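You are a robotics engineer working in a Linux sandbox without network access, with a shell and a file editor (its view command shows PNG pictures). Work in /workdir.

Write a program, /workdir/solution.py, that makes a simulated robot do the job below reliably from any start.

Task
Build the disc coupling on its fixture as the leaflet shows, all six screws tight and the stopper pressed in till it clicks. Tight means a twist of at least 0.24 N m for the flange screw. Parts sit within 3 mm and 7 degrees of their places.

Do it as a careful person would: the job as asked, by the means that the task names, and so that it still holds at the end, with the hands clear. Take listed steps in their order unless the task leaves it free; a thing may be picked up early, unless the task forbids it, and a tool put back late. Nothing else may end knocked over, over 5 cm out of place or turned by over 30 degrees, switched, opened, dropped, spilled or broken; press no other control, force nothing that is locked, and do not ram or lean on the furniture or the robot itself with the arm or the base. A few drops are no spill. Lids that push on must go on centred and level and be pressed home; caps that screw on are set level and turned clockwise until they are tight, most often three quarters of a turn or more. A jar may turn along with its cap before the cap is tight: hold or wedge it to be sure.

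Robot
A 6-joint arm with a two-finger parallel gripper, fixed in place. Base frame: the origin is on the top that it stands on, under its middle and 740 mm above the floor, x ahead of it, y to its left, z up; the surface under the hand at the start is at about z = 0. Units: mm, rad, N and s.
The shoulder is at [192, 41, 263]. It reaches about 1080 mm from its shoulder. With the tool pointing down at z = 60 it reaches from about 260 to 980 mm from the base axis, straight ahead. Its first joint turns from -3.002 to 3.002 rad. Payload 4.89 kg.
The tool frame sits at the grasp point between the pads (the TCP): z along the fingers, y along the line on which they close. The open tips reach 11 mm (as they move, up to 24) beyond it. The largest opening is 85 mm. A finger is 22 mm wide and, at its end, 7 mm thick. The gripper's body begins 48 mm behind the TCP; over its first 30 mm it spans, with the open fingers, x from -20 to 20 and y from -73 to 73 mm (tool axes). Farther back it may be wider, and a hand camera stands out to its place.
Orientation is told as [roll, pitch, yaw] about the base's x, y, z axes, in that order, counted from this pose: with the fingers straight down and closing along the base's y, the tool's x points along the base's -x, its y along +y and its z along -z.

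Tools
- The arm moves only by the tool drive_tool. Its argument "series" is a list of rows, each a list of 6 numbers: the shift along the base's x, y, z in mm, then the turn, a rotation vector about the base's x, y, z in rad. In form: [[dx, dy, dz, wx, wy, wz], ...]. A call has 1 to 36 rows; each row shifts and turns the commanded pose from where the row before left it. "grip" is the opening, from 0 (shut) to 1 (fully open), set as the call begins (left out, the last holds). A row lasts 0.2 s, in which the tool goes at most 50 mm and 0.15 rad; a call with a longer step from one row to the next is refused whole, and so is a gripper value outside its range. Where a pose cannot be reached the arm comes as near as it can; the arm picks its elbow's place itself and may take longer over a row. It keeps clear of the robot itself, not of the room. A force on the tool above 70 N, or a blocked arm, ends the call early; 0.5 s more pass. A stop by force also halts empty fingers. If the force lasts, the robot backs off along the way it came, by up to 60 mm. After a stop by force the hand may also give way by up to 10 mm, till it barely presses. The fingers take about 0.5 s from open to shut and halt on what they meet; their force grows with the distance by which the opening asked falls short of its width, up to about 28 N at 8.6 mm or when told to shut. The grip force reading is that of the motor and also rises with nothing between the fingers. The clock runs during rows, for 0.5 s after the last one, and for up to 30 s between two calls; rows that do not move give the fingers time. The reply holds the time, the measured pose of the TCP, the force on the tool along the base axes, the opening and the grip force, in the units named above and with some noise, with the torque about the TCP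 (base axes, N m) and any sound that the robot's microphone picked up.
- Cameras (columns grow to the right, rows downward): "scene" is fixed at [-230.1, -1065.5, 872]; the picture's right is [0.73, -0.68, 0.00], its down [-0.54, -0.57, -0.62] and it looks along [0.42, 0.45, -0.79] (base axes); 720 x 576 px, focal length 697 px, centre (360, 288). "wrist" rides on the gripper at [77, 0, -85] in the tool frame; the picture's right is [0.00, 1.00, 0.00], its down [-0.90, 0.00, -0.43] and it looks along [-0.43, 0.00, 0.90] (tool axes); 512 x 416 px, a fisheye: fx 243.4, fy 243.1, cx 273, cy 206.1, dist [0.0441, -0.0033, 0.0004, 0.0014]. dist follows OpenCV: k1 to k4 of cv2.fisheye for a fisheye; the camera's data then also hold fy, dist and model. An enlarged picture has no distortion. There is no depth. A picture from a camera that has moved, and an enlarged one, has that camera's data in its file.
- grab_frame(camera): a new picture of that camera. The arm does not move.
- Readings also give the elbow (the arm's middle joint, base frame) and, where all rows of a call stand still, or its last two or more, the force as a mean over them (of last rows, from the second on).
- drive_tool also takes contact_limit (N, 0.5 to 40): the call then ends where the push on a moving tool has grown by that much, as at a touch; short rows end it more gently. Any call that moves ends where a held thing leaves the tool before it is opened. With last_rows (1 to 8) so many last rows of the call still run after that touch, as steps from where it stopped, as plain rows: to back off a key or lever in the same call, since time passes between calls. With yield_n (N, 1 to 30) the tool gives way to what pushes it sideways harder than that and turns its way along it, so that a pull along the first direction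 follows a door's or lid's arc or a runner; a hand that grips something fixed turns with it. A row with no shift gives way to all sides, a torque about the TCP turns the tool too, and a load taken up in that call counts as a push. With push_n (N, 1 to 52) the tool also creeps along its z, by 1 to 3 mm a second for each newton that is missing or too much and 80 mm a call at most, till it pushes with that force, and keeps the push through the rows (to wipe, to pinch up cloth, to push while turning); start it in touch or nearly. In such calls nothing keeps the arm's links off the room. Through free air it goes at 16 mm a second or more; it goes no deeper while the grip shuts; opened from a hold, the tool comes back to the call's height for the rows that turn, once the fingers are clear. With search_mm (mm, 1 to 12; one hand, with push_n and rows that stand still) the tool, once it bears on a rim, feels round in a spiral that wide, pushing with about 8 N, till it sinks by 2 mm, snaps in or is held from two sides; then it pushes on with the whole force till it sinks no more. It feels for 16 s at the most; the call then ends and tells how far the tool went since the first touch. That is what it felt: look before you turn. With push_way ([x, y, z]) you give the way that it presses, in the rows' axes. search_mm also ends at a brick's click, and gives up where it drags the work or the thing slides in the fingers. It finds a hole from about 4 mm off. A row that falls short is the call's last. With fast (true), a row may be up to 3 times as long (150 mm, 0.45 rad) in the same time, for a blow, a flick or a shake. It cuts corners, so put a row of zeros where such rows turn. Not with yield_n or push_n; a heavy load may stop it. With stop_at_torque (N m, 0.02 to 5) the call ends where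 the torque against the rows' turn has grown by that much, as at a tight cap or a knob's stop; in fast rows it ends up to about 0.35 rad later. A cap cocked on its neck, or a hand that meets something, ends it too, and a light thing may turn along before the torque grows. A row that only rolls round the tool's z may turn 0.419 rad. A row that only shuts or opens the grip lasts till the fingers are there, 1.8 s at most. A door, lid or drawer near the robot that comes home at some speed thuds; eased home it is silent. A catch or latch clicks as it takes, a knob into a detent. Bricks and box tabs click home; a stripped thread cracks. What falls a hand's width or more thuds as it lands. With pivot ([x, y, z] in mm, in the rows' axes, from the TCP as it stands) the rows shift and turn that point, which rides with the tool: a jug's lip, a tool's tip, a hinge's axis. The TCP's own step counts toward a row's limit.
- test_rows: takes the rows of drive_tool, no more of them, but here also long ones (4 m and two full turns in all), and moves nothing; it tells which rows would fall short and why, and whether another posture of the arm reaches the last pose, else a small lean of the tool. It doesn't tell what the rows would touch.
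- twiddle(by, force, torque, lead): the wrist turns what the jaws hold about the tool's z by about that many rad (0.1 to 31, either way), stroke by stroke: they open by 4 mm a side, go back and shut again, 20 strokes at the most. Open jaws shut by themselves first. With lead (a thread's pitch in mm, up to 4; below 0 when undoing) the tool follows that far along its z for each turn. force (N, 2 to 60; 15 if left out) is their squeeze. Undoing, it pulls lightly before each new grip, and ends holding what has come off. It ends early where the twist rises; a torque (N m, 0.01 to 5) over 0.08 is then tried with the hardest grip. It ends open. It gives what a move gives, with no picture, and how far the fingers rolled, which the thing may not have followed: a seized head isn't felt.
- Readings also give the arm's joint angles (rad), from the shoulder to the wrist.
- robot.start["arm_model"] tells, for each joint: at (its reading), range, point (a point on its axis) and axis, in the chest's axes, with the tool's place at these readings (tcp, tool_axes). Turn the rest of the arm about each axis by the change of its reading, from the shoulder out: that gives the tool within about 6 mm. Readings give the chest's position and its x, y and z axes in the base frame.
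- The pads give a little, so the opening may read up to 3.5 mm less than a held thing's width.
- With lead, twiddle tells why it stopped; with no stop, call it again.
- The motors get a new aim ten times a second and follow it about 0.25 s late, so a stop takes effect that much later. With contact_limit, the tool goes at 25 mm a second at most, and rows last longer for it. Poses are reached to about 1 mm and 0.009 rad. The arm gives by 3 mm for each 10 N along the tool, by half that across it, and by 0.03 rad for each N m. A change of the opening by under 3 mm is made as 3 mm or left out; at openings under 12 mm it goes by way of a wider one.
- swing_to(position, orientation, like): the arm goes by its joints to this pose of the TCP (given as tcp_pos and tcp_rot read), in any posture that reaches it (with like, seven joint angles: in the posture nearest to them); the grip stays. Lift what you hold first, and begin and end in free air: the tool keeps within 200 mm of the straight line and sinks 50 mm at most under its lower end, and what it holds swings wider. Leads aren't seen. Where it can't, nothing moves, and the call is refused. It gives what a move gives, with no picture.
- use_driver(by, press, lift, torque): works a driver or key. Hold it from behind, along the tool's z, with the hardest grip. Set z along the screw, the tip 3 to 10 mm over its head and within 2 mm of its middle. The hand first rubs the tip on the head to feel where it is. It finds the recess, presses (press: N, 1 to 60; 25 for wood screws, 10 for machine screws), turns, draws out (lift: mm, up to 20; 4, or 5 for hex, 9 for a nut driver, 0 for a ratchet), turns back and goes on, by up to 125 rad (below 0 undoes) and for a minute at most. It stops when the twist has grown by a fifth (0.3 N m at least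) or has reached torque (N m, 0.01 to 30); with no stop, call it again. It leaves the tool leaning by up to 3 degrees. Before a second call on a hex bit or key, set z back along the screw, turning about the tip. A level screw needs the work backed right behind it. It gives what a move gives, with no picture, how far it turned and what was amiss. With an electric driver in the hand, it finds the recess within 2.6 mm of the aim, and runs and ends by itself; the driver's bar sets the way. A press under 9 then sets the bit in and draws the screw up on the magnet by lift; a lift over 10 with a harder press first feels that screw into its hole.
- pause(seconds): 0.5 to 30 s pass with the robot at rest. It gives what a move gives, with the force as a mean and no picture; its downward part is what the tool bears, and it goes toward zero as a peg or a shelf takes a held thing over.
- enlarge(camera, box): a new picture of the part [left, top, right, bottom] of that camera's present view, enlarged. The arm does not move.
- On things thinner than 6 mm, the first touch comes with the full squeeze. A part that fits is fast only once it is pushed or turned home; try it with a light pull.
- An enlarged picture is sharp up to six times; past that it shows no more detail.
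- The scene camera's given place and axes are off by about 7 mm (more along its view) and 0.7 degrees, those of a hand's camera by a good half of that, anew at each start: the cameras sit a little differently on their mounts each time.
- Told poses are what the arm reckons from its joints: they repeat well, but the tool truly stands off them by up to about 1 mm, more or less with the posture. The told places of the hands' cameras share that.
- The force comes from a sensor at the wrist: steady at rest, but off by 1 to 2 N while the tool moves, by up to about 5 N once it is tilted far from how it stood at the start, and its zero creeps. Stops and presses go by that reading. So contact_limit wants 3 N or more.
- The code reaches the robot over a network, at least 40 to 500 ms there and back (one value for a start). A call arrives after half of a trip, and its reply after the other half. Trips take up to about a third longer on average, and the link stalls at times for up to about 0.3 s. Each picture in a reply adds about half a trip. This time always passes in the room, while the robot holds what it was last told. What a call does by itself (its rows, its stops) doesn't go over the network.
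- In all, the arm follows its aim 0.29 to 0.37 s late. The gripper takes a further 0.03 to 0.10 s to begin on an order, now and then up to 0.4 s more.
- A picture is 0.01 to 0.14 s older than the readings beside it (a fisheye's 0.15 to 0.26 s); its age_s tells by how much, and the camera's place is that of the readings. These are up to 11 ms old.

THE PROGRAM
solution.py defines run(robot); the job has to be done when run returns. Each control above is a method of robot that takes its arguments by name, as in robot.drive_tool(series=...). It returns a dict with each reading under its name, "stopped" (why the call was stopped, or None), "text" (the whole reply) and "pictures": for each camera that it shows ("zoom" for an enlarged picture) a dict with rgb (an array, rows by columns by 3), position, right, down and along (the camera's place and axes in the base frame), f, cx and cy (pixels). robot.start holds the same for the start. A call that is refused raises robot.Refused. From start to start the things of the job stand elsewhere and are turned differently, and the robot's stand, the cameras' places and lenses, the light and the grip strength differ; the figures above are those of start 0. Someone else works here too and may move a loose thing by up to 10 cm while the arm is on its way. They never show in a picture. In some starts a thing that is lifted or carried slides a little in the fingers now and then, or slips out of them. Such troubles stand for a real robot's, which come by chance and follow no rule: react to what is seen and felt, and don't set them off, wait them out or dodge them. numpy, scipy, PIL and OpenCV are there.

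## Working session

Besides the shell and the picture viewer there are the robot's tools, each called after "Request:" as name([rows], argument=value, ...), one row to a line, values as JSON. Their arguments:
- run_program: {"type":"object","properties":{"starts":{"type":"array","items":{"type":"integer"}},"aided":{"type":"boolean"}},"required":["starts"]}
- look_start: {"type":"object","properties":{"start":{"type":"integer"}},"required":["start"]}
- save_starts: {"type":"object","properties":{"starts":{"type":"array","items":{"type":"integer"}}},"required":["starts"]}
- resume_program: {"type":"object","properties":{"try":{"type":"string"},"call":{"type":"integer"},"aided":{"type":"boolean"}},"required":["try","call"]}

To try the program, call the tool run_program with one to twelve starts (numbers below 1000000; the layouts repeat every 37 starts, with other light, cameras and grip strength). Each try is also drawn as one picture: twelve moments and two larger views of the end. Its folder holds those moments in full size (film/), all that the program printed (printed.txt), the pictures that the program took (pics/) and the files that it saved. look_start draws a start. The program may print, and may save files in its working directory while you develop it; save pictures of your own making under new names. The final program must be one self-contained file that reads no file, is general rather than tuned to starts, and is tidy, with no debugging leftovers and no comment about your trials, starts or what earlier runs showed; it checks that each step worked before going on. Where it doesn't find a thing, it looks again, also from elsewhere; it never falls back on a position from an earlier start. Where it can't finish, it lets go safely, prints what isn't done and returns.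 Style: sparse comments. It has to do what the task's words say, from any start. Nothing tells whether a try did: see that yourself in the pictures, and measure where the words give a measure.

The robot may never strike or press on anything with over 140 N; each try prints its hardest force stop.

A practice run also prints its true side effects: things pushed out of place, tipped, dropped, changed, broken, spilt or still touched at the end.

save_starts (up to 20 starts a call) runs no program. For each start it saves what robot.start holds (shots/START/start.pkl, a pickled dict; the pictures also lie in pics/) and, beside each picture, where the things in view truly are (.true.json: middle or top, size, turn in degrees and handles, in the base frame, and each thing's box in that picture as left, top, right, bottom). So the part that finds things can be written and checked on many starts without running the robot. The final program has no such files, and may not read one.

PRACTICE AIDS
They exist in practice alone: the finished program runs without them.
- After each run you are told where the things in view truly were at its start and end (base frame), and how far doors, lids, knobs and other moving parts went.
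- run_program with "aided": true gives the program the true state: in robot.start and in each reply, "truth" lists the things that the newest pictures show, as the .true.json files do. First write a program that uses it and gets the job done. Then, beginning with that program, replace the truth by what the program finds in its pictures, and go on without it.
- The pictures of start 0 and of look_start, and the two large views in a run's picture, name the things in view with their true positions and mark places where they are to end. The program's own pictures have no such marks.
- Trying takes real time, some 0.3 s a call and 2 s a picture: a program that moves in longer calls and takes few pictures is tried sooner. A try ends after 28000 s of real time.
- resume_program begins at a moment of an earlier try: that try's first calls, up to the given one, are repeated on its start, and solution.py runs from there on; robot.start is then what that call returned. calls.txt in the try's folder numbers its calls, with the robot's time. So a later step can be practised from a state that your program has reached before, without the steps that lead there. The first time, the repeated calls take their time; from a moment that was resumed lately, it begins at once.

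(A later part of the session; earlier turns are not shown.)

Request:
run_program(starts=[188,196,197,204,207,215,216,217,218,219,185,208])

```text
start 188: the program ran to its end; ended at 1654 s after 853 calls; force stops 0; side effects: none; picture: runs/030_start188/film.png
truly, at the start (base frame, mm): thick lobed hub middle [339.0, -228.0, 16.0], turned 112.0 degrees; flex disc middle [637.0, -122.0, 6.0], turned -62.0 degrees; thin lobed hub middle [508.0, -72.0, 16.0], turned -47.0 degrees; spacer bush middle [843.0, -377.0, 8.0], turned -1.0 degrees; spacer bush middle [789.0, -177.0, 8.0], turned 132.0 degrees; spacer bush middle [719.0, -199.0, 8.0], turned -68.0 degrees; spacer bush middle [592.0, -396.0, 8.0], turned -99.0 degrees; spacer bush middle [718.0, -351.0, 8.0], turned -121.0 degrees; spacer bush middle [673.0, -216.0, 8.0], turned -138.0 degrees; flange screw middle [491.0, -183.0, 7.0], turned 136.0 degrees; flange screw middle [776.0, -580.0, 7.0], turned -83.0 degrees; flange screw middle [509.0, -313.0, 7.0], turned 99.0 degrees; flange screw middle [782.0, -398.0, 7.0], turned -75.0 degrees; flange screw middle [540.0, -407.0, 7.0], turned -65.0 degrees; flange screw middle [925.0, -315.0, 7.0], turned -85.0 degrees; bore stopper middle [480.0, -273.0, 9.0], turned 57.0 degrees
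truly, at the end (base frame, mm): thick lobed hub middle [608.0, -241.0, 36.0], turned 73.0 degrees; flex disc middle [608.0, -241.0, 42.0], turned -48.0 degrees; thin lobed hub middle [609.0, -241.0, 74.0], turned -108.0 degrees; spacer bush middle [582.0, -265.0, 53.0], turned -34.0 degrees; spacer bush middle [575.0, -231.0, 39.0], turned -138.0 degrees; flange screw middle [575.0, -231.0, 38.0], turned -167.0 degrees; flange screw middle [582.0, -265.0, 56.0], turned -109.0 degrees; flange screw middle [617.0, -275.0, 38.0], turned 41.0 degrees; flange screw middle [601.0, -207.0, 56.0], turned 69.0 degrees; flange screw middle [634.0, -217.0, 38.0], turned 2.0 degrees; flange screw middle [642.0, -252.0, 56.0], turned 24.0 degrees; bore stopper middle [608.0, -241.0, 91.0], turned 69.0 degrees; screw block middle [788.0, -278.0, 12.0], turned -45.0 degrees; leaflet middle [855.0, -36.0, 133.0], turned -45.0 degrees; red hex key middle [868.0, -455.0, 60.0], turned -31.0 degrees; key block middle [869.0, -455.0, 21.0], turned -45.0 degrees
fitting a screw: the screw slipped from the fingers
putting the key away: the arm did not get to its place
The coupling is built.
calls 853, robot 1654 s, real 2986 s

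start 196: the program ran to its end; ended at 2912 s after 1435 calls; force stops 0; side effects: none; picture: runs/030_start196/film.png
truly, at the start (base frame, mm): thick lobed hub middle [82.0, -402.0, 16.0], turned -68.0 degrees; flex disc middle [324.0, -610.0, 6.0], turned -79.0 degrees; thin lobed hub middle [318.0, -440.0, 16.0], turned -86.0 degrees; spacer bush middle [50.0, -795.0, 8.0], turned 22.0 degrees; spacer bush middle [392.0, -691.0, 8.0], turned 130.0 degrees; spacer bush middle [81.0, -577.0, 8.0], turned 51.0 degrees; spacer bush middle [169.0, -516.0, 8.0], turned 115.0 degrees; spacer bush middle [310.0, -898.0, 8.0], turned 69.0 degrees; spacer bush middle [120.0, -929.0, 8.0], turned 110.0 degrees; flange screw middle [44.0, -670.0, 7.0], turned 150.0 degrees; flange screw middle [3.0, -730.0, 7.0], turned 40.0 degrees; flange screw middle [233.0, -728.0, 7.0], turned -87.0 degrees; flange screw middle [-28.0, -795.0, 7.0], turned 153.0 degrees; flange screw middle [140.0, -761.0, 7.0], turned -86.0 degrees; flange screw middle [226.0, -453.0, 7.0], turned -40.0 degrees; bore stopper middle [196.0, -886.0, 9.0], turned 98.0 degrees
truly, at the end (base frame, mm): thick lobed hub middle [211.0, -600.0, 36.0], turned -89.0 degrees; flex disc middle [210.0, -600.0, 42.0], turned -90.0 degrees; thin lobed hub middle [210.0, -600.0, 74.0], turned -150.0 degrees; spacer bush middle [192.0, -570.0, 39.0], turned 115.0 degrees; spacer bush middle [193.0, -630.0, 39.0], turned 100.0 degrees; spacer bush middle [227.0, -630.0, 53.0], turned 8.0 degrees; flange screw middle [245.0, -599.0, 38.0], turned 165.0 degrees; flange screw middle [192.0, -570.0, 38.0], turned 128.0 degrees; flange screw middle [233.0, -728.0, 7.0], turned -87.0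 degrees; flange screw middle [193.0, -630.0, 38.0], turned -134.0 degrees; flange screw middle [227.0, -570.0, 60.0], turned 31.0 degrees; flange screw middle [175.0, -600.0, 60.0], turned -177.0 degrees; bore stopper middle [196.0, -886.0, 9.0], turned 98.0 degrees; red hex key middle [208.0, -800.0, 60.0], turned -24.0 degrees; key block middle [207.0, -799.0, 21.0], turned -76.0 degrees; screw block middle [312.0, -755.0, 12.0], turned -90.0 degrees
fitting a screw: the screw is not where it was
fitting a screw: the screw is not where it was
fitting a screw: the screw is not where it was
fitting a screw: the hand cannot get at the screw
fitting a screw: the fingers missed the screw
fitting a screw: the screw is not where it was
fitting a screw: the hand cannot get at the screw
fitting a screw: the hand cannot get at the screw
fitting a screw: the fingers missed the screw
fitting a screw: the screw is not in sight
fitting a screw: the hand cannot get at the screw
Not done: fitting a screw failed
Not done: 1 x stopper not fitted
Not done: 1 x screw not fitted
Not done: 3 screws not tight
calls 1435, robot 2912 s, real 4073 s

start 197: the program ran to its end; ended at 1474 s after 837 calls; force stops 0; side effects: none; picture: runs/030_start197/film.png
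truly, at the start (base frame, mm): thick lobed hub middle [162.0, -417.0, 16.0], turned -2.0 degrees; flex disc middle [345.0, -625.0, 6.0], turned -90.0 degrees; thin lobed hub middle [344.0, -464.0, 16.0], turned 158.0 degrees; spacer bush middle [107.0, -970.0, 8.0], turned -26.0 degrees; spacer bush middle [128.0, -827.0, 8.0], turned 138.0 degrees; spacer bush middle [134.0, -503.0, 8.0], turned -27.0 degrees; spacer bush middle [141.0, -596.0, 8.0], turned -59.0 degrees; spacer bush middle [173.0, -909.0, 8.0], turned -146.0 degrees; spacer bush middle [165.0, -732.0, 8.0], turned 0.0 degrees; flange screw middle [398.0, -858.0, 7.0], turned 32.0 degrees; flange screw middle [263.0, -684.0, 12.0], turned -59.0 degrees; flange screw middle [207.0, -801.0, 7.0], turned -52.0 degrees; flange screw middle [143.0, -689.0, 7.0], turned 3.0 degrees; flange screw middle [94.0, -674.0, 7.0], turned 58.0 degrees; flange screw middle [382.0, -697.0, 7.0], turned 66.0 degrees; bore stopper middle [28.0, -750.0, 9.0], turned -98.0 degrees
truly, at the end (base frame, mm): thick lobed hub middle [210.0, -650.0, 36.0], turned 29.0 degrees; flex disc middle [211.0, -651.0, 42.0], turned -92.0 degrees; thin lobed hub middle [210.0, -651.0, 74.0], turned 88.0 degrees; flange screw middle [227.0, -681.0, 56.0], turned -72.0 degrees; flange screw middle [176.0, -649.0, 56.0], turned -108.0 degrees; flange screw middle [192.0, -680.0, 38.0], turned -141.0 degrees; flange screw middle [246.0, -651.0, 38.0], turned 5.0 degrees; flange screw middle [194.0, -620.0, 38.0], turned 127.0 degrees; flange screw middle [229.0, -621.0, 56.0], turned 56.0 degrees; bore stopper middle [210.0, -651.0, 91.0], turned -90.0 degrees; screw block middle [312.0, -804.0, 12.0], turned -90.0 degrees; red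 hex key middle [317.0, -943.0, 60.0], turned -107.0 degrees; leaflet middle [529.0, -680.0, 133.0], turned -90.0 degrees; key block middle [319.0, -943.0, 21.0], turned -120.0 degrees; rusty piston middle [300.0, -270.0, 63.0], turned -90.0 degrees
fitting a bush: the bush slipped from the fingers
fitting a screw: there is no room for the fingers at the screw
fitting a stopper: the stopper is not where it was
The coupling is built.
calls 837, robot 1474 s, real 2649 s

start 204: the program ran to its end; ended at 1529 s after 785 calls; force stops 0; side effects: none; picture: runs/030_start204/film.png
truly, at the start (base frame, mm): thick lobed hub middle [411.0, -238.0, 16.0], turned 150.0 degrees; flex disc middle [686.0, -198.0, 6.0], turned -45.0 degrees; thin lobed hub middle [496.0, -106.0, 16.0], turned 47.0 degrees; spacer bush middle [771.0, -219.0, 8.0], turned 36.0 degrees; spacer bush middle [894.0, -332.0, 8.0], turned 107.0 degrees; spacer bush middle [949.0, -423.0, 8.0], turned -32.0 degrees; spacer bush middle [574.0, -364.0, 8.0], turned -178.0 degrees; spacer bush middle [649.0, -388.0, 8.0], turned 40.0 degrees; spacer bush middle [504.0, -418.0, 8.0], turned -160.0 degrees; flange screw middle [631.0, -74.0, 7.0], turned -31.0 degrees; flange screw middle [743.0, -256.0, 7.0], turned -31.0 degrees; flange screw middle [574.0, -209.0, 7.0], turned -130.0 degrees; flange screw middle [723.0, -292.0, 7.0], turned -171.0 degrees; flange screw middle [754.0, -396.0, 7.0], turned 129.0 degrees; flange screw middle [587.0, -526.0, 7.0], turned -71.0 degrees; bore stopper middle [795.0, -568.0, 9.0], turned 42.0 degrees
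truly, at the end (base frame, mm): thick lobed hub middle [609.0, -312.0, 36.0], turned -167.0 degrees; flex disc middle [609.0, -312.0, 42.0], turned -47.0 degrees; thin lobed hub middle [608.0, -311.0, 74.0], turned 12.0 degrees; flange screw middle [634.0, -287.0, 38.0], turned 5.0 degrees; flange screw middle [583.0, -335.0, 56.0], turned -177.0 degrees; flange screw middle [617.0, -345.0, 38.0], turned -83.0 degrees; flange screw middle [642.0, -322.0, 56.0], turned -57.0 degrees; flange screw middle [601.0, -278.0, 56.0], turned 110.0 degrees; flange screw middle [575.0, -301.0, 38.0], turned -169.0 degrees; bore stopper middle [609.0, -312.0, 92.0], turned 39.0 degrees; screw block middle [790.0, -348.0, 12.0], turned -45.0 degrees; red hex key middle [845.0, -462.0, 60.0], turned -64.0 degrees; leaflet middle [847.0, -98.0, 133.0], turned -44.0 degrees; key block middle [845.0, -465.0, 21.0], turned -50.0 degrees; rusty piston middle [403.0, 21.0, 63.0], turned -45.0 degrees
fitting a screw: there is no room for the fingers at the screw
The coupling is built.
calls 785, robot 1529 s, real 2835 s

start 207: the program ran to its end; ended at 1623 s after 856 calls; force stops 0; side effects: none; picture: runs/030_start207/film.png
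truly, at the start (base frame, mm): thick lobed hub middle [130.0, -433.0, 16.0], turned 180.0 degrees; flex disc middle [315.0, -531.0, 6.0], turned -68.0 degrees; thin lobed hub middle [302.0, -358.0, 16.0], turned 100.0 degrees; spacer bush middle [207.0, -832.0, 8.0], turned 36.0 degrees; spacer bush middle [147.0, -537.0, 8.0], turned 84.0 degrees; spacer bush middle [55.0, -779.0, 8.0], turned -61.0 degrees; spacer bush middle [173.0, -898.0, 8.0], turned -131.0 degrees; spacer bush middle [22.0, -705.0, 8.0], turned 46.0 degrees; spacer bush middle [106.0, -590.0, 8.0], turned -96.0 degrees; flange screw middle [117.0, -827.0, 7.0], turned -52.0 degrees; flange screw middle [199.0, -698.0, 7.0], turned 109.0 degrees; flange screw middle [362.0, -877.0, 7.0], turned -97.0 degrees; flange screw middle [114.0, -642.0, 7.0], turned -164.0 degrees; flange screw middle [72.0, -539.0, 7.0], turned 121.0 degrees; flange screw middle [317.0, -665.0, 7.0], turned -86.0 degrees; bore stopper middle [402.0, -797.0, 9.0], turned -164.0 degrees
truly, at the end (base frame, mm): thick lobed hub middle [210.0, -601.0, 36.0], turned 149.0 degrees; flex disc middle [211.0, -601.0, 42.0], turned -92.0 degrees; thin lobed hub middle [210.0, -602.0, 74.0], turned 88.0 degrees; spacer bush middle [192.0, -631.0, 39.0], turned -62.0 degrees; flange screw middle [229.0, -571.0, 56.0], turned 19.0 degrees; flange screw middle [194.0, -570.0, 38.0], turned 148.0 degrees; flange screw middle [228.0, -632.0, 56.0], turned -21.0 degrees; flange screw middle [176.0, -600.0, 56.0], turned -177.0 degrees; flange screw middle [192.0, -630.0, 38.0], turned -162.0 degrees; flange screw middle [246.0, -601.0, 38.0], turned 3.0 degrees; bore stopper middle [211.0, -602.0, 91.0], turned 179.0 degrees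; screw block middle [312.0, -754.0, 12.0], turned -90.0 degrees; leaflet middle [529.0, -630.0, 133.0], turned -90.0 degrees; red hex key middle [290.0, -933.0, 60.0], turned -71.0 degrees; key block middle [292.0, -934.0, 21.0], turned -85.0 degrees; stop sleeve middle [170.0, -230.0, 10.0], turned -90.0 degrees
The coupling is built.
calls 856, robot 1622 s, real 2961 s

start 215: the program ran to its end; ended at 1497 s after 856 calls; force stops 0; side effects: none; picture: runs/030_start215/film.png
truly, at the start (base frame, mm): thick lobed hub middle [361.0, -204.0, 16.0], turned -142.0 degrees; flex disc middle [717.0, -231.0, 6.0], turned -38.0 degrees; thin lobed hub middle [580.0, -108.0, 16.0], turned -10.0 degrees; spacer bush middle [913.0, -360.0, 8.0], turned 25.0 degrees; spacer bush middle [490.0, -229.0, 8.0], turned 54.0 degrees; spacer bush middle [758.0, -523.0, 8.0], turned 62.0 degrees; spacer bush middle [545.0, -255.0, 8.0], turned 11.0 degrees; spacer bush middle [430.0, -262.0, 8.0], turned -59.0 degrees; spacer bush middle [853.0, -614.0, 8.0], turned 172.0 degrees; flange screw middle [686.0, -351.0, 7.0], turned 142.0 degrees; flange screw middle [764.0, -425.0, 7.0], turned -47.0 degrees; flange screw middle [814.0, -254.0, 7.0], turned 16.0 degrees; flange screw middle [683.0, -653.0, 7.0], turned -135.0 degrees; flange screw middle [717.0, -566.0, 7.0], turned -164.0 degrees; flange screw middle [561.0, -348.0, 11.0], turned -70.0 degrees; bore stopper middle [649.0, -503.0, 9.0], turned 61.0 degrees
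truly, at the end (base frame, mm): thick lobed hub middle [609.0, -312.0, 36.0], turned -166.0 degrees; flex disc middle [609.0, -311.0, 42.0], turned -48.0 degrees; thin lobed hub middle [609.0, -310.0, 74.0], turned 12.0 degrees; spacer bush middle [575.0, -301.0, 39.0], turned 46.0 degrees; spacer bush middle [583.0, -334.0, 53.0], turned -83.0 degrees; flange screw middle [575.0, -301.0, 38.0], turned 155.0 degrees; flange screw middle [634.0, -287.0, 38.0], turned -118.0 degrees; flange screw middle [601.0, -277.0, 56.0], turned 63.0 degrees; flange screw middle [617.0, -345.0, 38.0], turned -94.0 degrees; flange screw middle [583.0, -334.0, 56.0], turned -160.0 degrees; flange screw middle [642.0, -322.0, 56.0], turned -6.0 degrees; bore stopper middle [609.0, -310.0, 92.0], turned 74.0 degrees; screw block middle [789.0, -348.0, 12.0], turned -45.0 degrees; red hex key middle [882.0, -461.0, 60.0], turned -22.0 degrees; leaflet middle [855.0, -107.0, 133.0], turned -45.0 degrees; key block middle [881.0, -460.0, 21.0], turned -36.0 degrees
fitting a bush: the bush slipped from the fingers
fitting a screw: the screw slipped from the fingers
fitting a screw: there is no room for the fingers at the screw
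The coupling is built.
calls 856, robot 1497 s, real 2740 s

start 216: the program ran to its end; ended at 1526 s after 744 calls; force stops 0; side effects: none; picture: runs/030_start216/film.png
truly, at the start (base frame, mm): thick lobed hub middle [181.0, -273.0, 16.0], turned 138.0 degrees; flex disc middle [322.0, -375.0, 6.0], turned -179.0 degrees; thin lobed hub middle [351.0, -243.0, 16.0], turned -95.0 degrees; spacer bush middle [178.0, -565.0, 8.0], turned -44.0 degrees; spacer bush middle [9.0, -574.0, 8.0], turned 10.0 degrees; spacer bush middle [399.0, -425.0, 8.0], turned -1.0 degrees; spacer bush middle [279.0, -637.0, 8.0], turned 141.0 degrees; spacer bush middle [181.0, -672.0, 8.0], turned 39.0 degrees; spacer bush middle [150.0, -774.0, 8.0], turned 32.0 degrees; flange screw middle [101.0, -818.0, 7.0], turned -120.0 degrees; flange screw middle [55.0, -532.0, 7.0], turned -170.0 degrees; flange screw middle [134.0, -609.0, 7.0], turned 84.0 degrees; flange screw middle [116.0, -527.0, 7.0], turned 92.0 degrees; flange screw middle [226.0, -703.0, 7.0], turned 144.0 degrees; flange screw middle [363.0, -539.0, 7.0], turned -39.0 degrees; bore stopper middle [450.0, -655.0, 9.0], turned -132.0 degrees
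truly, at the end (base frame, mm): thick lobed hub middle [260.0, -501.0, 36.0], turned 148.0 degrees; flex disc middle [260.0, -500.0, 42.0], turned 148.0 degrees; thin lobed hub middle [260.0, -501.0, 74.0], turned -153.0 degrees; flange screw middle [276.0, -531.0, 56.0], turned -5.0 degrees; flange screw middle [225.0, -499.0, 56.0], turned -154.0 degrees; flange screw middle [244.0, -470.0, 38.0], turned 96.0 degrees; flange screw middle [295.0, -501.0, 38.0], turned -3.0 degrees; flange screw middle [279.0, -471.0, 56.0], turned 88.0 degrees; flange screw middle [242.0, -530.0, 38.0], turned -92.0 degrees; bore stopper middle [260.0, -500.0, 91.0], turned -150.0 degrees; screw block middle [362.0, -655.0, 12.0], turned -90.0 degrees; red hex key middle [373.0, -791.0, 60.0], turned -89.0 degrees; leaflet middle [579.0, -530.0, 133.0], turned -90.0 degrees; key block middle [373.0, -792.0, 21.0], turned -103.0 degrees; stop sleeve middle [220.0, -130.0, 10.0], turned -90.0 degrees; rusty piston middle [350.0, -120.0, 63.0], turned -90.0 degrees
fitting a bush: the bush is not where it was
The coupling is built.
calls 744, robot 1526 s, real 2550 s

start 217: the program ran to its end; ended at 1673 s after 873 calls; force stops 0; side effects: none; picture: runs/030_start217/film.png
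truly, at the start (base frame, mm): thick lobed hub middle [145.0, -338.0, 16.0], turned -101.0 degrees; flex disc middle [324.0, -615.0, 6.0], turned -114.0 degrees; thin lobed hub middle [316.0, -385.0, 16.0], turned -167.0 degrees; spacer bush middle [134.0, -529.0, 8.0], turned 117.0 degrees; spacer bush middle [194.0, -870.0, 8.0], turned 63.0 degrees; spacer bush middle [77.0, -567.0, 8.0], turned 162.0 degrees; spacer bush middle [57.0, -514.0, 8.0], turned -162.0 degrees; spacer bush middle [214.0, -701.0, 8.0], turned 168.0 degrees; spacer bush middle [86.0, -901.0, 8.0], turned 148.0 degrees; flange screw middle [244.0, -493.0, 7.0], turned -167.0 degrees; flange screw middle [176.0, -829.0, 7.0], turned 161.0 degrees; flange screw middle [27.0, -739.0, 7.0], turned 178.0 degrees; flange screw middle [171.0, -483.0, 7.0], turned -146.0 degrees; flange screw middle [393.0, -785.0, 7.0], turned 43.0 degrees; flange screw middle [147.0, -744.0, 7.0], turned 52.0 degrees; bore stopper middle [115.0, -649.0, 9.0], turned 19.0 degrees
truly, at the end (base frame, mm): thick lobed hub middle [211.0, -600.0, 36.0], turned -92.0 degrees; flex disc middle [210.0, -601.0, 42.0], turned -92.0 degrees; thin lobed hub middle [210.0, -602.0, 74.0], turned -153.0 degrees; spacer bush middle [193.0, -570.0, 39.0], turned 147.0 degrees; flange screw middle [193.0, -569.0, 38.0], turned 125.0 degrees; flange screw middle [245.0, -601.0, 38.0], turned 161.0 degrees; flange screw middle [192.0, -630.0, 38.0], turned -137.0 degrees; flange screw middle [226.0, -632.0, 56.0], turned -131.0 degrees; flange screw middle [228.0, -571.0, 56.0], turned 49.0 degrees; flange screw middle [175.0, -600.0, 56.0], turned -168.0 degrees; bore stopper middle [210.0, -601.0, 91.0], turned 32.0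 degrees; screw block middle [312.0, -754.0, 12.0], turned -90.0 degrees; red hex key middle [278.0, -902.0, 60.0], turned -98.0 degrees; leaflet middle [529.0, -630.0, 133.0], turned -90.0 degrees; key block middle [280.0, -902.0, 21.0], turned -111.0 degrees; stop sleeve middle [170.0, -230.0, 10.0], turned -90.0 degrees
The coupling is built.
calls 873, robot 1672 s, real 2969 s

start 218: the program ran to its end; ended at 1845 s after 840 calls; force stops 0; side effects: none; picture: runs/030_start218/film.png
truly, at the start (base frame, mm): thick lobed hub middle [342.0, -405.0, 16.0], turned -58.0 degrees; flex disc middle [5.0, -577.0, 6.0], turned 31.0 degrees; thin lobed hub middle [341.0, -230.0, 16.0], turned 156.0 degrees; spacer bush middle [104.0, -532.0, 8.0], turned -13.0 degrees; spacer bush middle [174.0, -388.0, 8.0], turned -18.0 degrees; spacer bush middle [101.0, -581.0, 8.0], turned -129.0 degrees; spacer bush middle [189.0, -736.0, 8.0], turned -88.0 degrees; spacer bush middle [397.0, -548.0, 8.0], turned -103.0 degrees; spacer bush middle [368.0, -761.0, 8.0], turned -44.0 degrees; flange screw middle [183.0, -847.0, 7.0], turned -82.0 degrees; flange screw middle [384.0, -693.0, 7.0], turned -107.0 degrees; flange screw middle [180.0, -640.0, 7.0], turned -51.0 degrees; flange screw middle [168.0, -330.0, 7.0], turned 97.0 degrees; flange screw middle [257.0, -576.0, 7.0], turned -9.0 degrees; flange screw middle [334.0, -521.0, 7.0], turned 157.0 degrees; bore stopper middle [115.0, -735.0, 9.0], turned 30.0 degrees
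truly, at the end (base frame, mm): thick lobed hub middle [211.0, -500.0, 36.0], turned -90.0 degrees; flex disc middle [211.0, -501.0, 42.0], turned 29.0 degrees; thin lobed hub middle [210.0, -501.0, 74.0], turned 89.0 degrees; flange screw middle [228.0, -471.0, 56.0], turned 59.0 degrees; flange screw middle [176.0, -500.0, 56.0], turned -153.0 degrees; flange screw middle [193.0, -470.0, 38.0], turned 49.0 degrees; flange screw middle [193.0, -530.0, 38.0], turned 80.0 degrees; flange screw middle [228.0, -531.0, 56.0], turned -79.0 degrees; flange screw middle [246.0, -500.0, 38.0], turned 94.0 degrees; bore stopper middle [210.0, -501.0, 91.0], turned 43.0 degrees; screw block middle [312.0, -655.0, 12.0], turned -90.0 degrees; red hex key middle [279.0, -775.0, 60.0], turned -90.0 degrees; leaflet middle [529.0, -530.0, 133.0], turned -90.0 degrees; key block middle [279.0, -775.0, 21.0], turned -103.0 degrees; stop sleeve middle [170.0, -130.0, 10.0], turned -90.0 degrees; rusty piston middle [300.0, -120.0, 63.0], turned -90.0 degrees
fitting a bush: the bush is not where it was
fitting a screw: the screw slipped from the fingers
fitting a screw: there is no room for the fingers at the screw
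The coupling is built.
calls 840, robot 1844 s, real 3080 s

start 219: the program ran to its end; ended at 1351 s after 765 calls; force stops 0; side effects: none; picture: runs/030_start219/film.png
truly, at the start (base frame, mm): thick lobed hub middle [314.0, -248.0, 16.0], turned -144.0 degrees; flex disc middle [604.0, -134.0, 6.0], turned 124.0 degrees; thin lobed hub middle [384.0, 41.0, 16.0], turned -95.0 degrees; spacer bush middle [576.0, -472.0, 8.0], turned 68.0 degrees; spacer bush middle [667.0, -415.0, 8.0], turned 157.0 degrees; spacer bush middle [697.0, -558.0, 8.0], turned 54.0 degrees; spacer bush middle [449.0, -338.0, 8.0], turned -93.0 degrees; spacer bush middle [470.0, -288.0, 8.0], turned 98.0 degrees; spacer bush middle [521.0, -428.0, 8.0], turned 60.0 degrees; flange screw middle [425.0, -303.0, 7.0], turned -110.0 degrees; flange screw middle [741.0, -189.0, 7.0], turned -5.0 degrees; flange screw middle [647.0, -323.0, 7.0], turned -58.0 degrees; flange screw middle [559.0, -345.0, 7.0], turned -17.0 degrees; flange screw middle [425.0, -421.0, 7.0], turned -171.0 degrees; flange screw middle [797.0, -268.0, 7.0], turned 172.0 degrees; bore stopper middle [586.0, -265.0, 9.0], turned 123.0 degrees
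truly, at the end (base frame, mm): thick lobed hub middle [503.0, -206.0, 36.0], turned -167.0 degrees; flex disc middle [503.0, -205.0, 42.0], turned 72.0 degrees; thin lobed hub middle [504.0, -206.0, 74.0], turned -108.0 degrees; spacer bush middle [511.0, -239.0, 39.0], turned -97.0 degrees; flange screw middle [536.0, -216.0, 56.0], turned -59.0 degrees; flange screw middle [477.0, -229.0, 56.0], turned -116.0 degrees; flange screw middle [469.0, -195.0, 38.0], turned -19.0 degrees; flange screw middle [528.0, -181.0, 38.0], turned 4.0 degrees; flange screw middle [511.0, -239.0, 38.0], turned -117.0 degrees; flange screw middle [495.0, -171.0, 56.0], turned 108.0 degrees; bore stopper middle [503.0, -205.0, 91.0], turned 123.0 degrees; screw block middle [684.0, -243.0, 12.0], turned -45.0 degrees; red hex key middle [732.0, -374.0, 60.0], turned -26.0 degrees; leaflet middle [749.0, -1.0, 133.0], turned -45.0 degrees; key block middle [732.0, -374.0, 21.0], turned -40.0 degrees; stop sleeve middle [212.0, 28.0, 10.0], turned -45.0 degrees
The coupling is built.
calls 765, robot 1351 s, real 2542 s

start 185: the program ran to its end; ended at 1714 s after 805 calls; force stops 0; side effects: none; picture: runs/030_start185/film.png
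truly, at the start (base frame, mm): thick lobed hub middle [115.0, -493.0, 16.0], turned -115.0 degrees; flex disc middle [394.0, -613.0, 6.0], turned -89.0 degrees; thin lobed hub middle [322.0, -387.0, 16.0], turned 75.0 degrees; spacer bush middle [248.0, -815.0, 8.0], turned -18.0 degrees; spacer bush middle [128.0, -809.0, 8.0], turned -124.0 degrees; spacer bush middle [245.0, -536.0, 8.0], turned -100.0 degrees; spacer bush middle [272.0, -750.0, 8.0], turned -147.0 degrees; spacer bush middle [427.0, -951.0, 8.0], turned -162.0 degrees; spacer bush middle [159.0, -764.0, 8.0], turned 65.0 degrees; flange screw middle [432.0, -712.0, 7.0], turned 110.0 degrees; flange screw middle [211.0, -816.0, 7.0], turned -21.0 degrees; flange screw middle [314.0, -615.0, 11.0], turned -62.0 degrees; flange screw middle [153.0, -682.0, 7.0], turned 123.0 degrees; flange screw middle [287.0, -951.0, 7.0], turned -26.0 degrees; flange screw middle [212.0, -745.0, 7.0], turned -116.0 degrees; bore stopper middle [89.0, -865.0, 9.0], turned -16.0 degrees
truly, at the end (base frame, mm): thick lobed hub middle [260.0, -650.0, 36.0], turned -90.0 degrees; flex disc middle [259.0, -650.0, 42.0], turned -91.0 degrees; thin lobed hub middle [258.0, -651.0, 74.0], turned 88.0 degrees; spacer bush middle [242.0, -680.0, 39.0], turned -161.0 degrees; flange screw middle [295.0, -650.0, 38.0], turned 65.0 degrees; flange screw middle [224.0, -650.0, 56.0], turned 92.0 degrees; flange screw middle [242.0, -680.0, 38.0], turned -116.0 degrees; flange screw middle [243.0, -620.0, 38.0], turned 148.0 degrees; flange screw middle [277.0, -620.0, 56.0], turned 19.0 degrees; flange screw middle [276.0, -681.0, 56.0], turned -34.0 degrees; bore stopper middle [259.0, -651.0, 91.0], turned -2.0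 degrees; screw block middle [360.0, -804.0, 12.0], turned -90.0 degrees; red hex key middle [339.0, -939.0, 60.0], turned -76.0 degrees; leaflet middle [563.0, -683.0, 133.0], turned -88.0 degrees; key block middle [340.0, -940.0, 21.0], turned -90.0 degrees; stop sleeve middle [220.0, -280.0, 10.0], turned -90.0 degrees
The coupling is built.
calls 805, robot 1714 s, real 2979 s

start 208: the program ran to its end; ended at 1612 s after 757 calls; force stops 0; side effects: none; picture: runs/030_start208/film.png
truly, at the start (base frame, mm): thick lobed hub middle [90.0, -385.0, 16.0], turned -147.0 degrees; flex disc middle [353.0, -553.0, 7.0], turned 91.0 degrees; thin lobed hub middle [401.0, -306.0, 16.0], turned 32.0 degrees; spacer bush middle [186.0, -794.0, 8.0], turned -101.0 degrees; spacer bush middle [119.0, -539.0, 8.0], turned -87.0 degrees; spacer bush middle [114.0, -668.0, 8.0], turned -60.0 degrees; spacer bush middle [262.0, -428.0, 8.0], turned -95.0 degrees; spacer bush middle [194.0, -617.0, 8.0], turned -17.0 degrees; spacer bush middle [138.0, -499.0, 8.0], turned 81.0 degrees; flange screw middle [244.0, -659.0, 7.0], turned 166.0 degrees; flange screw middle [436.0, -617.0, 7.0], turned 16.0 degrees; flange screw middle [388.0, -822.0, 7.0], turned 135.0 degrees; flange screw middle [218.0, -469.0, 7.0], turned 99.0 degrees; flange screw middle [232.0, -928.0, 7.0], turned -82.0 degrees; flange screw middle [173.0, -552.0, 7.0], turned 111.0 degrees; bore stopper middle [49.0, -639.0, 9.0], turned -56.0 degrees
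truly, at the end (base frame, mm): thick lobed hub middle [261.0, -550.0, 36.0], turned -92.0 degrees; flex disc middle [260.0, -551.0, 42.0], turned -92.0 degrees; thin lobed hub middle [261.0, -550.0, 74.0], turned -33.0 degrees; spacer bush middle [244.0, -520.0, 39.0], turned -103.0 degrees; spacer bush middle [225.0, -549.0, 53.0], turned 64.0 degrees; flange screw middle [243.0, -520.0, 38.0], turned 46.0 degrees; flange screw middle [279.0, -521.0, 56.0], turned 38.0 degrees; flange screw middle [225.0, -549.0, 56.0], turned 130.0 degrees; flange screw middle [276.0, -582.0, 56.0], turned -179.0 degrees; flange screw middle [242.0, -580.0, 38.0], turned -162.0 degrees; flange screw middle [295.0, -551.0, 38.0], turned 5.0 degrees; bore stopper middle [260.0, -551.0, 91.0], turned -43.0 degrees; screw block middle [362.0, -705.0, 12.0], turned -90.0 degrees; leaflet middle [561.0, -610.0, 133.0], turned -91.0 degrees; red hex key middle [321.0, -853.0, 60.0], turned -99.0 degrees; key block middle [320.0, -853.0, 21.0], turned -112.0 degrees
The coupling is built.
calls 757, robot 1612 s, real 2902 s
```

```bash
cd /workdir/dev; python lg.py 30:196 -g '!!|> take|> set_down|found screw|> drag|fit_part\) screw' -v hunted | cut -c1-150 | head -90
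```

```text
63 found screw 0.95 [133.1 -754.3 8.8] y138.2 z[-0.729 0.652 0.209]
63 found screw 0.94 [215.9 -453.7 8.6] y-176.1 z[-0.976 -0.067 0.209]
63 found screw 0.93 [223.8 -724.8 8.6] y165.1 z[-0.945 0.252 0.209]
63 found screw 0.92 [-18 -792.4 8.8] y16.1 z[0.939 0.272 0.209]
63 found screw 0.91 [53.7 -667.7 8.6] y13.5 z[0.951 0.228 0.209]
63 found screw 0.72 [-6.3 -729.1 8.6] y176.2 z[-0.976 0.065 0.209]
67 (fit_part) screw 0.75 [-0.26 -0.01 -0.01] [0 0 -0.008]
67 (fit_part) screw 0.94 [-0.16 0.56 -0.03] [0 0 0.002]
75 > take <thick hub [81.2 -401.5 0.4] y82.1> <grip lean0 w36/60 c0>
92 > take <bush [392.2 -690.7 0] y0.0> <grip lean0 w19/34 c0>
109 > take <bush [169.3 -515.7 0] y-0.0> <grip lean0 w19/34 c0>
126 > take <bush [50.5 -795 0.1] y0.0> <grip lean0 w19/34 c0>
143 > take <disc [324.3 -609.9 0.4] y70.9> <grip lean0 w83/85 c0>
161 > take <screw [-6.4 -728.5 8.5] y176.3 z[-0.976 0.063 0.209]> <grip lean52 w18/32 c14>
163 (fit_part) screw 0.81 [-0.22 -0.54 -0.03] [0 0 -0.003]
179 > take <screw [-18 -792.4 8.8] y16.1 z[0.939 0.272 0.209]> <grip lean52 w18/32 c14>
181 (fit_part) screw 0.75 [-0.32 0.2 -0.02] [0 0 0.004]
197 > take <screw [53.7 -667.7 8.6] y13.5 z[0.951 0.228 0.209]> <grip lean39 w18/32 c9>
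199 (fit_part) screw 0.87 [-0.35 0.21 -0.04] [0 0 0.003]
215 > take <key [205.8 -797.5 5.7] y103.7 z[0.005 -0.005 1]> <grip lean0 w16/34 c1>
407 > take <bush [310.4 -897.7 0] y0.0> <grip lean10 w19/34 c1>
424 > take <bush [81.5 -576.9 0.1] y-0.0> <grip lean10 w19/34 c2>
441 > take <bush [119.8 -928.3 0] y0.0> <grip lean10 w19/34 c1>
458 > take <thin hub [317.1 -439.3 0.2] y63.9 z[0 -0.001 1]> <grip lean0 w36/60 c0>
476 > take <screw [133.1 -754.3 8.8] y138.2 z[-0.729 0.652 0.209]> <grip lean52 w18/32 c14>
478 (fit_part) screw 0.74 [-0.28 0.43 -0.03] [0 0 -0.011]
494 > take <screw [215.9 -453.7 8.6] y-176.1 z[-0.976 -0.067 0.209]> <grip lean32 w18/32 c7>
496 (fit_part) screw 0.85 [-0.24 0.27 -0.02] [0 0 0.003]
513 > take <screw [223.8 -724.8 8.6] y165.1 z[-0.945 0.252 0.209]> <grip lean52 w18/32 c14>
515 (fit_part) screw 0.15 [-0.48 0.35 -0.03] [0 0 0.006]
515 < take !! the screw is not where it was
515 < fetch !! the screw is not where it was
522 found screw 0.69 [223.7 -724.8 8.6] y165.2 z[-0.945 0.25 0.209]
526 (fit_part) screw 0.75 [-0.45 -0.3 -0.02] [0 0 -0.008]
526 (fit_part) screw 0.90 [-0.3 0.2 -0.03] [0 0 0.001]
554 > take <screw [223.4 -724.6 8.6] y165.2 z[-0.946 0.249 0.209]> <grip lean52 w18/32 c14>
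556 (fit_part) screw 0.20 [-0.19 -0.02 -0.02] [0 0 0.002]
556 < take !! the screw is not where it was
556 < fetch !! the screw is not where it was
563 found screw 0.52 [223.7 -724.8 8.6] y164.9 z[-0.944 0.254 0.209]
567 (fit_part) screw 0.69 [-0.31 0.07 -0.02] [0 0 -0.005]
567 (fit_part) screw 0.92 [0.02 0.4 -0.03] [0 0 0.006]
628 > take <screw [223.7 -724.4 8.6] y165.2 z[-0.946 0.249 0.209]> <grip lean52 w18/32 c14>
630 (fit_part) screw 0.23 [-0.37 -0.07 -0.02] [0 0 0.002]
630 < take !! the screw is not where it was
630 < fetch !! the screw is not where it was
637 found screw 0.40 [223.8 -724.9 8.6] y165.1 z[-0.945 0.252 0.209]
641 (fit_part) screw 0.71 [-0.26 -0.19 -0.02] [0 0 -0.005]
641 (fit_part) screw 0.92 [-0.07 0.46 -0.03] [0 0 0.004]
702 > drag <screw [210.4 -649.3 10] y-7.2 z[-0.343 -0.057 0.938]>
702 < fetch !! the hand cannot get at the screw
709 found screw 0.40 [223.9 -724.8 8.6] y165.1 z[-0.945 0.251 0.209]
713 (fit_part) screw 0.70 [-0.47 -0.47 -0.01] [0 0 -0.008]
713 (fit_part) screw 0.93 [-0.25 0.26 -0.03] [0 0 0.003]
774 > take <screw [228.4 -571.2 73.1] y-167.9 z[0.339 0.196 -0.92]> <grip lean10 w18/32 c6>
776 (fit_part) screw 0.16 [-0.86 -0.34 -0.3] [-0.02 0.048 0.042]
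781 < take !! the fingers missed the screw
781 < set_aside !! the fingers missed the screw
781 < fetch !! the fingers missed the screw
795 found screw 0.40 [224.5 -724.8 8.5] y165.3 z[-0.946 0.249 0.209]
799 (fit_part) screw 0.74 [-0.7 -0.42 -0.01] [0 0 -0.008]
799 (fit_part) screw 0.93 [-0.52 0.2 -0.03] [0 0 0]
853 > drag <screw [228.5 -570.8 71] y164.8 z[-0.087 0.017 -0.996]>
865 found screw 0.38 [223.7 -724.6 8.6] y165.0 z[-0.945 0.252 0.209]
869 (fit_part) screw 0.75 [-0.18 -0.35 -0.02] [0 0 -0.004]
869 (fit_part) screw 0.93 [0.19 0.24 -0.03] [0 0 0.005]
930 > take <screw [223.9 -724.4 8.6] y165.3 z[-0.946 0.248 0.209]> <grip lean52 w18/32 c14>
932 (fit_part) screw 0.23 [-0.54 -0.31 -0.02] [0 0 0.002]
932 < take !! the screw is not where it was
932 < fetch !! the screw is not where it was
939 found screw 0.44 [254.4 -603.9 7.9] y-178.8 z[-0.082 0.048 -0.995]
943 (fit_part) screw 0.05 [-3.06 3.31 0] [0.006 0.01 -0.001]
943 (fit_part) screw 0.00 [-5.8 4.83 0] [0 0 0]
1004 > drag <screw [210.1 -647.6 17] y-178.8 z[-0.111 -0.485 -0.867]>
1004 < fetch !! the hand cannot get at the screw
1072 > drag <screw [228.2 -570.4 69.3] y-173.3 z[0.243 0.111 -0.964]>
1145 > drag <screw [228.3 -570.8 71.5] y170.0 z[-0.09 0.023 -0.996]>
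1145 < fetch !! the hand cannot get at the screw
1213 > take <screw [209.8 -647.6 16.9] y-179.1 z[-0.122 -0.485 -0.866]> <grip lean19 w18/32 c8>
1215 (fit_part) screw 0.00 [0 0 0] [0 0 0]
1220 < take !! the fingers missed the screw
1220 < set_aside !! the fingers missed the screw
1220 < fetch !! the fingers missed the screw
1227 found screw 0.38 [310 -232.6 8.6] y-4.1 z[0.975 -0.069 0.209]
1231 (fit_part) screw 0.02 [-2.16 5.87 0] [0 0 -0.176]
1231 (fit_part) screw 0.03 [-1.37 5.97 0] [0 0 0.005]
1292 > drag <screw [246.8 -592.7 47.4] y171.0 z[0.077 0.278 -0.957]>
1366 < fetch !! the screw is not in sight
1434 > drag <screw [248.6 -598 17.9] y92.1 z[0.996 0.087 0.015]>
1434 < fetch !! the hand cannot get at the screw
```

```bash
cd /workdir; ls; ls dev | head -150; wc -l src/*.py
```

```text
__pycache__
dev
pics
runs
shots
solution.py
src
start0
v
ba.json
ba.py
ba1.py
ba2.py
ba3.py
build.sh
cal0.py
dbg.py
dv.py
e1.py
e10.py
e2.py
e3.py
e4.py
e5.py
e6.py
e7.py
e8.py
e9.py
e_common.py
exp.sh
flt.sh
ld.py
lg.py
lib.py
lying.pkl
mc.py
mc.sh
mcv.py
mem.py
mk.sh
mock.py
mont.py
only_survey.py
p1.py
p2.py
p3.py
p4.py
p5.py
p6.py
rec.py
sm.py
sq.py
src_026
src_029
st.py
stress.py
sub.py
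sv.py
t1.py
t10.py
t11.py
t12.py
t13.py
t14.py
t15.py
t16.py
t17.py
t18.py
t19.py
t2.py
t20.py
t21.py
t22.py
t23.py
t24.py
t25.py
t3.py
t30.py
t31.py
t32.py
t33.py
t4.py
t40.py
t41.py
t42.py
t43.py
t44.py
t45.py
t46.py
t47.py
t48.py
t5.py
t50.py
t51.py
t52.py
t53.py
t54.py
t55.py
t6.py
t60.py
t61.py
t62.py
t63.py
t64.py
t65.py
t66.py
t67.py
t68.py
t69.py
t7.py
t70.py
t71.py
t8.py
t80.py
t81.py
t82.py
t83.py
t84.py
t85.py
t86.py
t87.py
t9.py
tap.py
tg.py
x0.py
   253 src/a_geom.py
   250 src/b_shapes.py
   248 src/c_vision.py
   142 src/d_arm.py
   405 src/e_survey.py
   331 src/f_plan.py
   461 src/g_bench.py
   400 src/h_job.py
  2490 total
```

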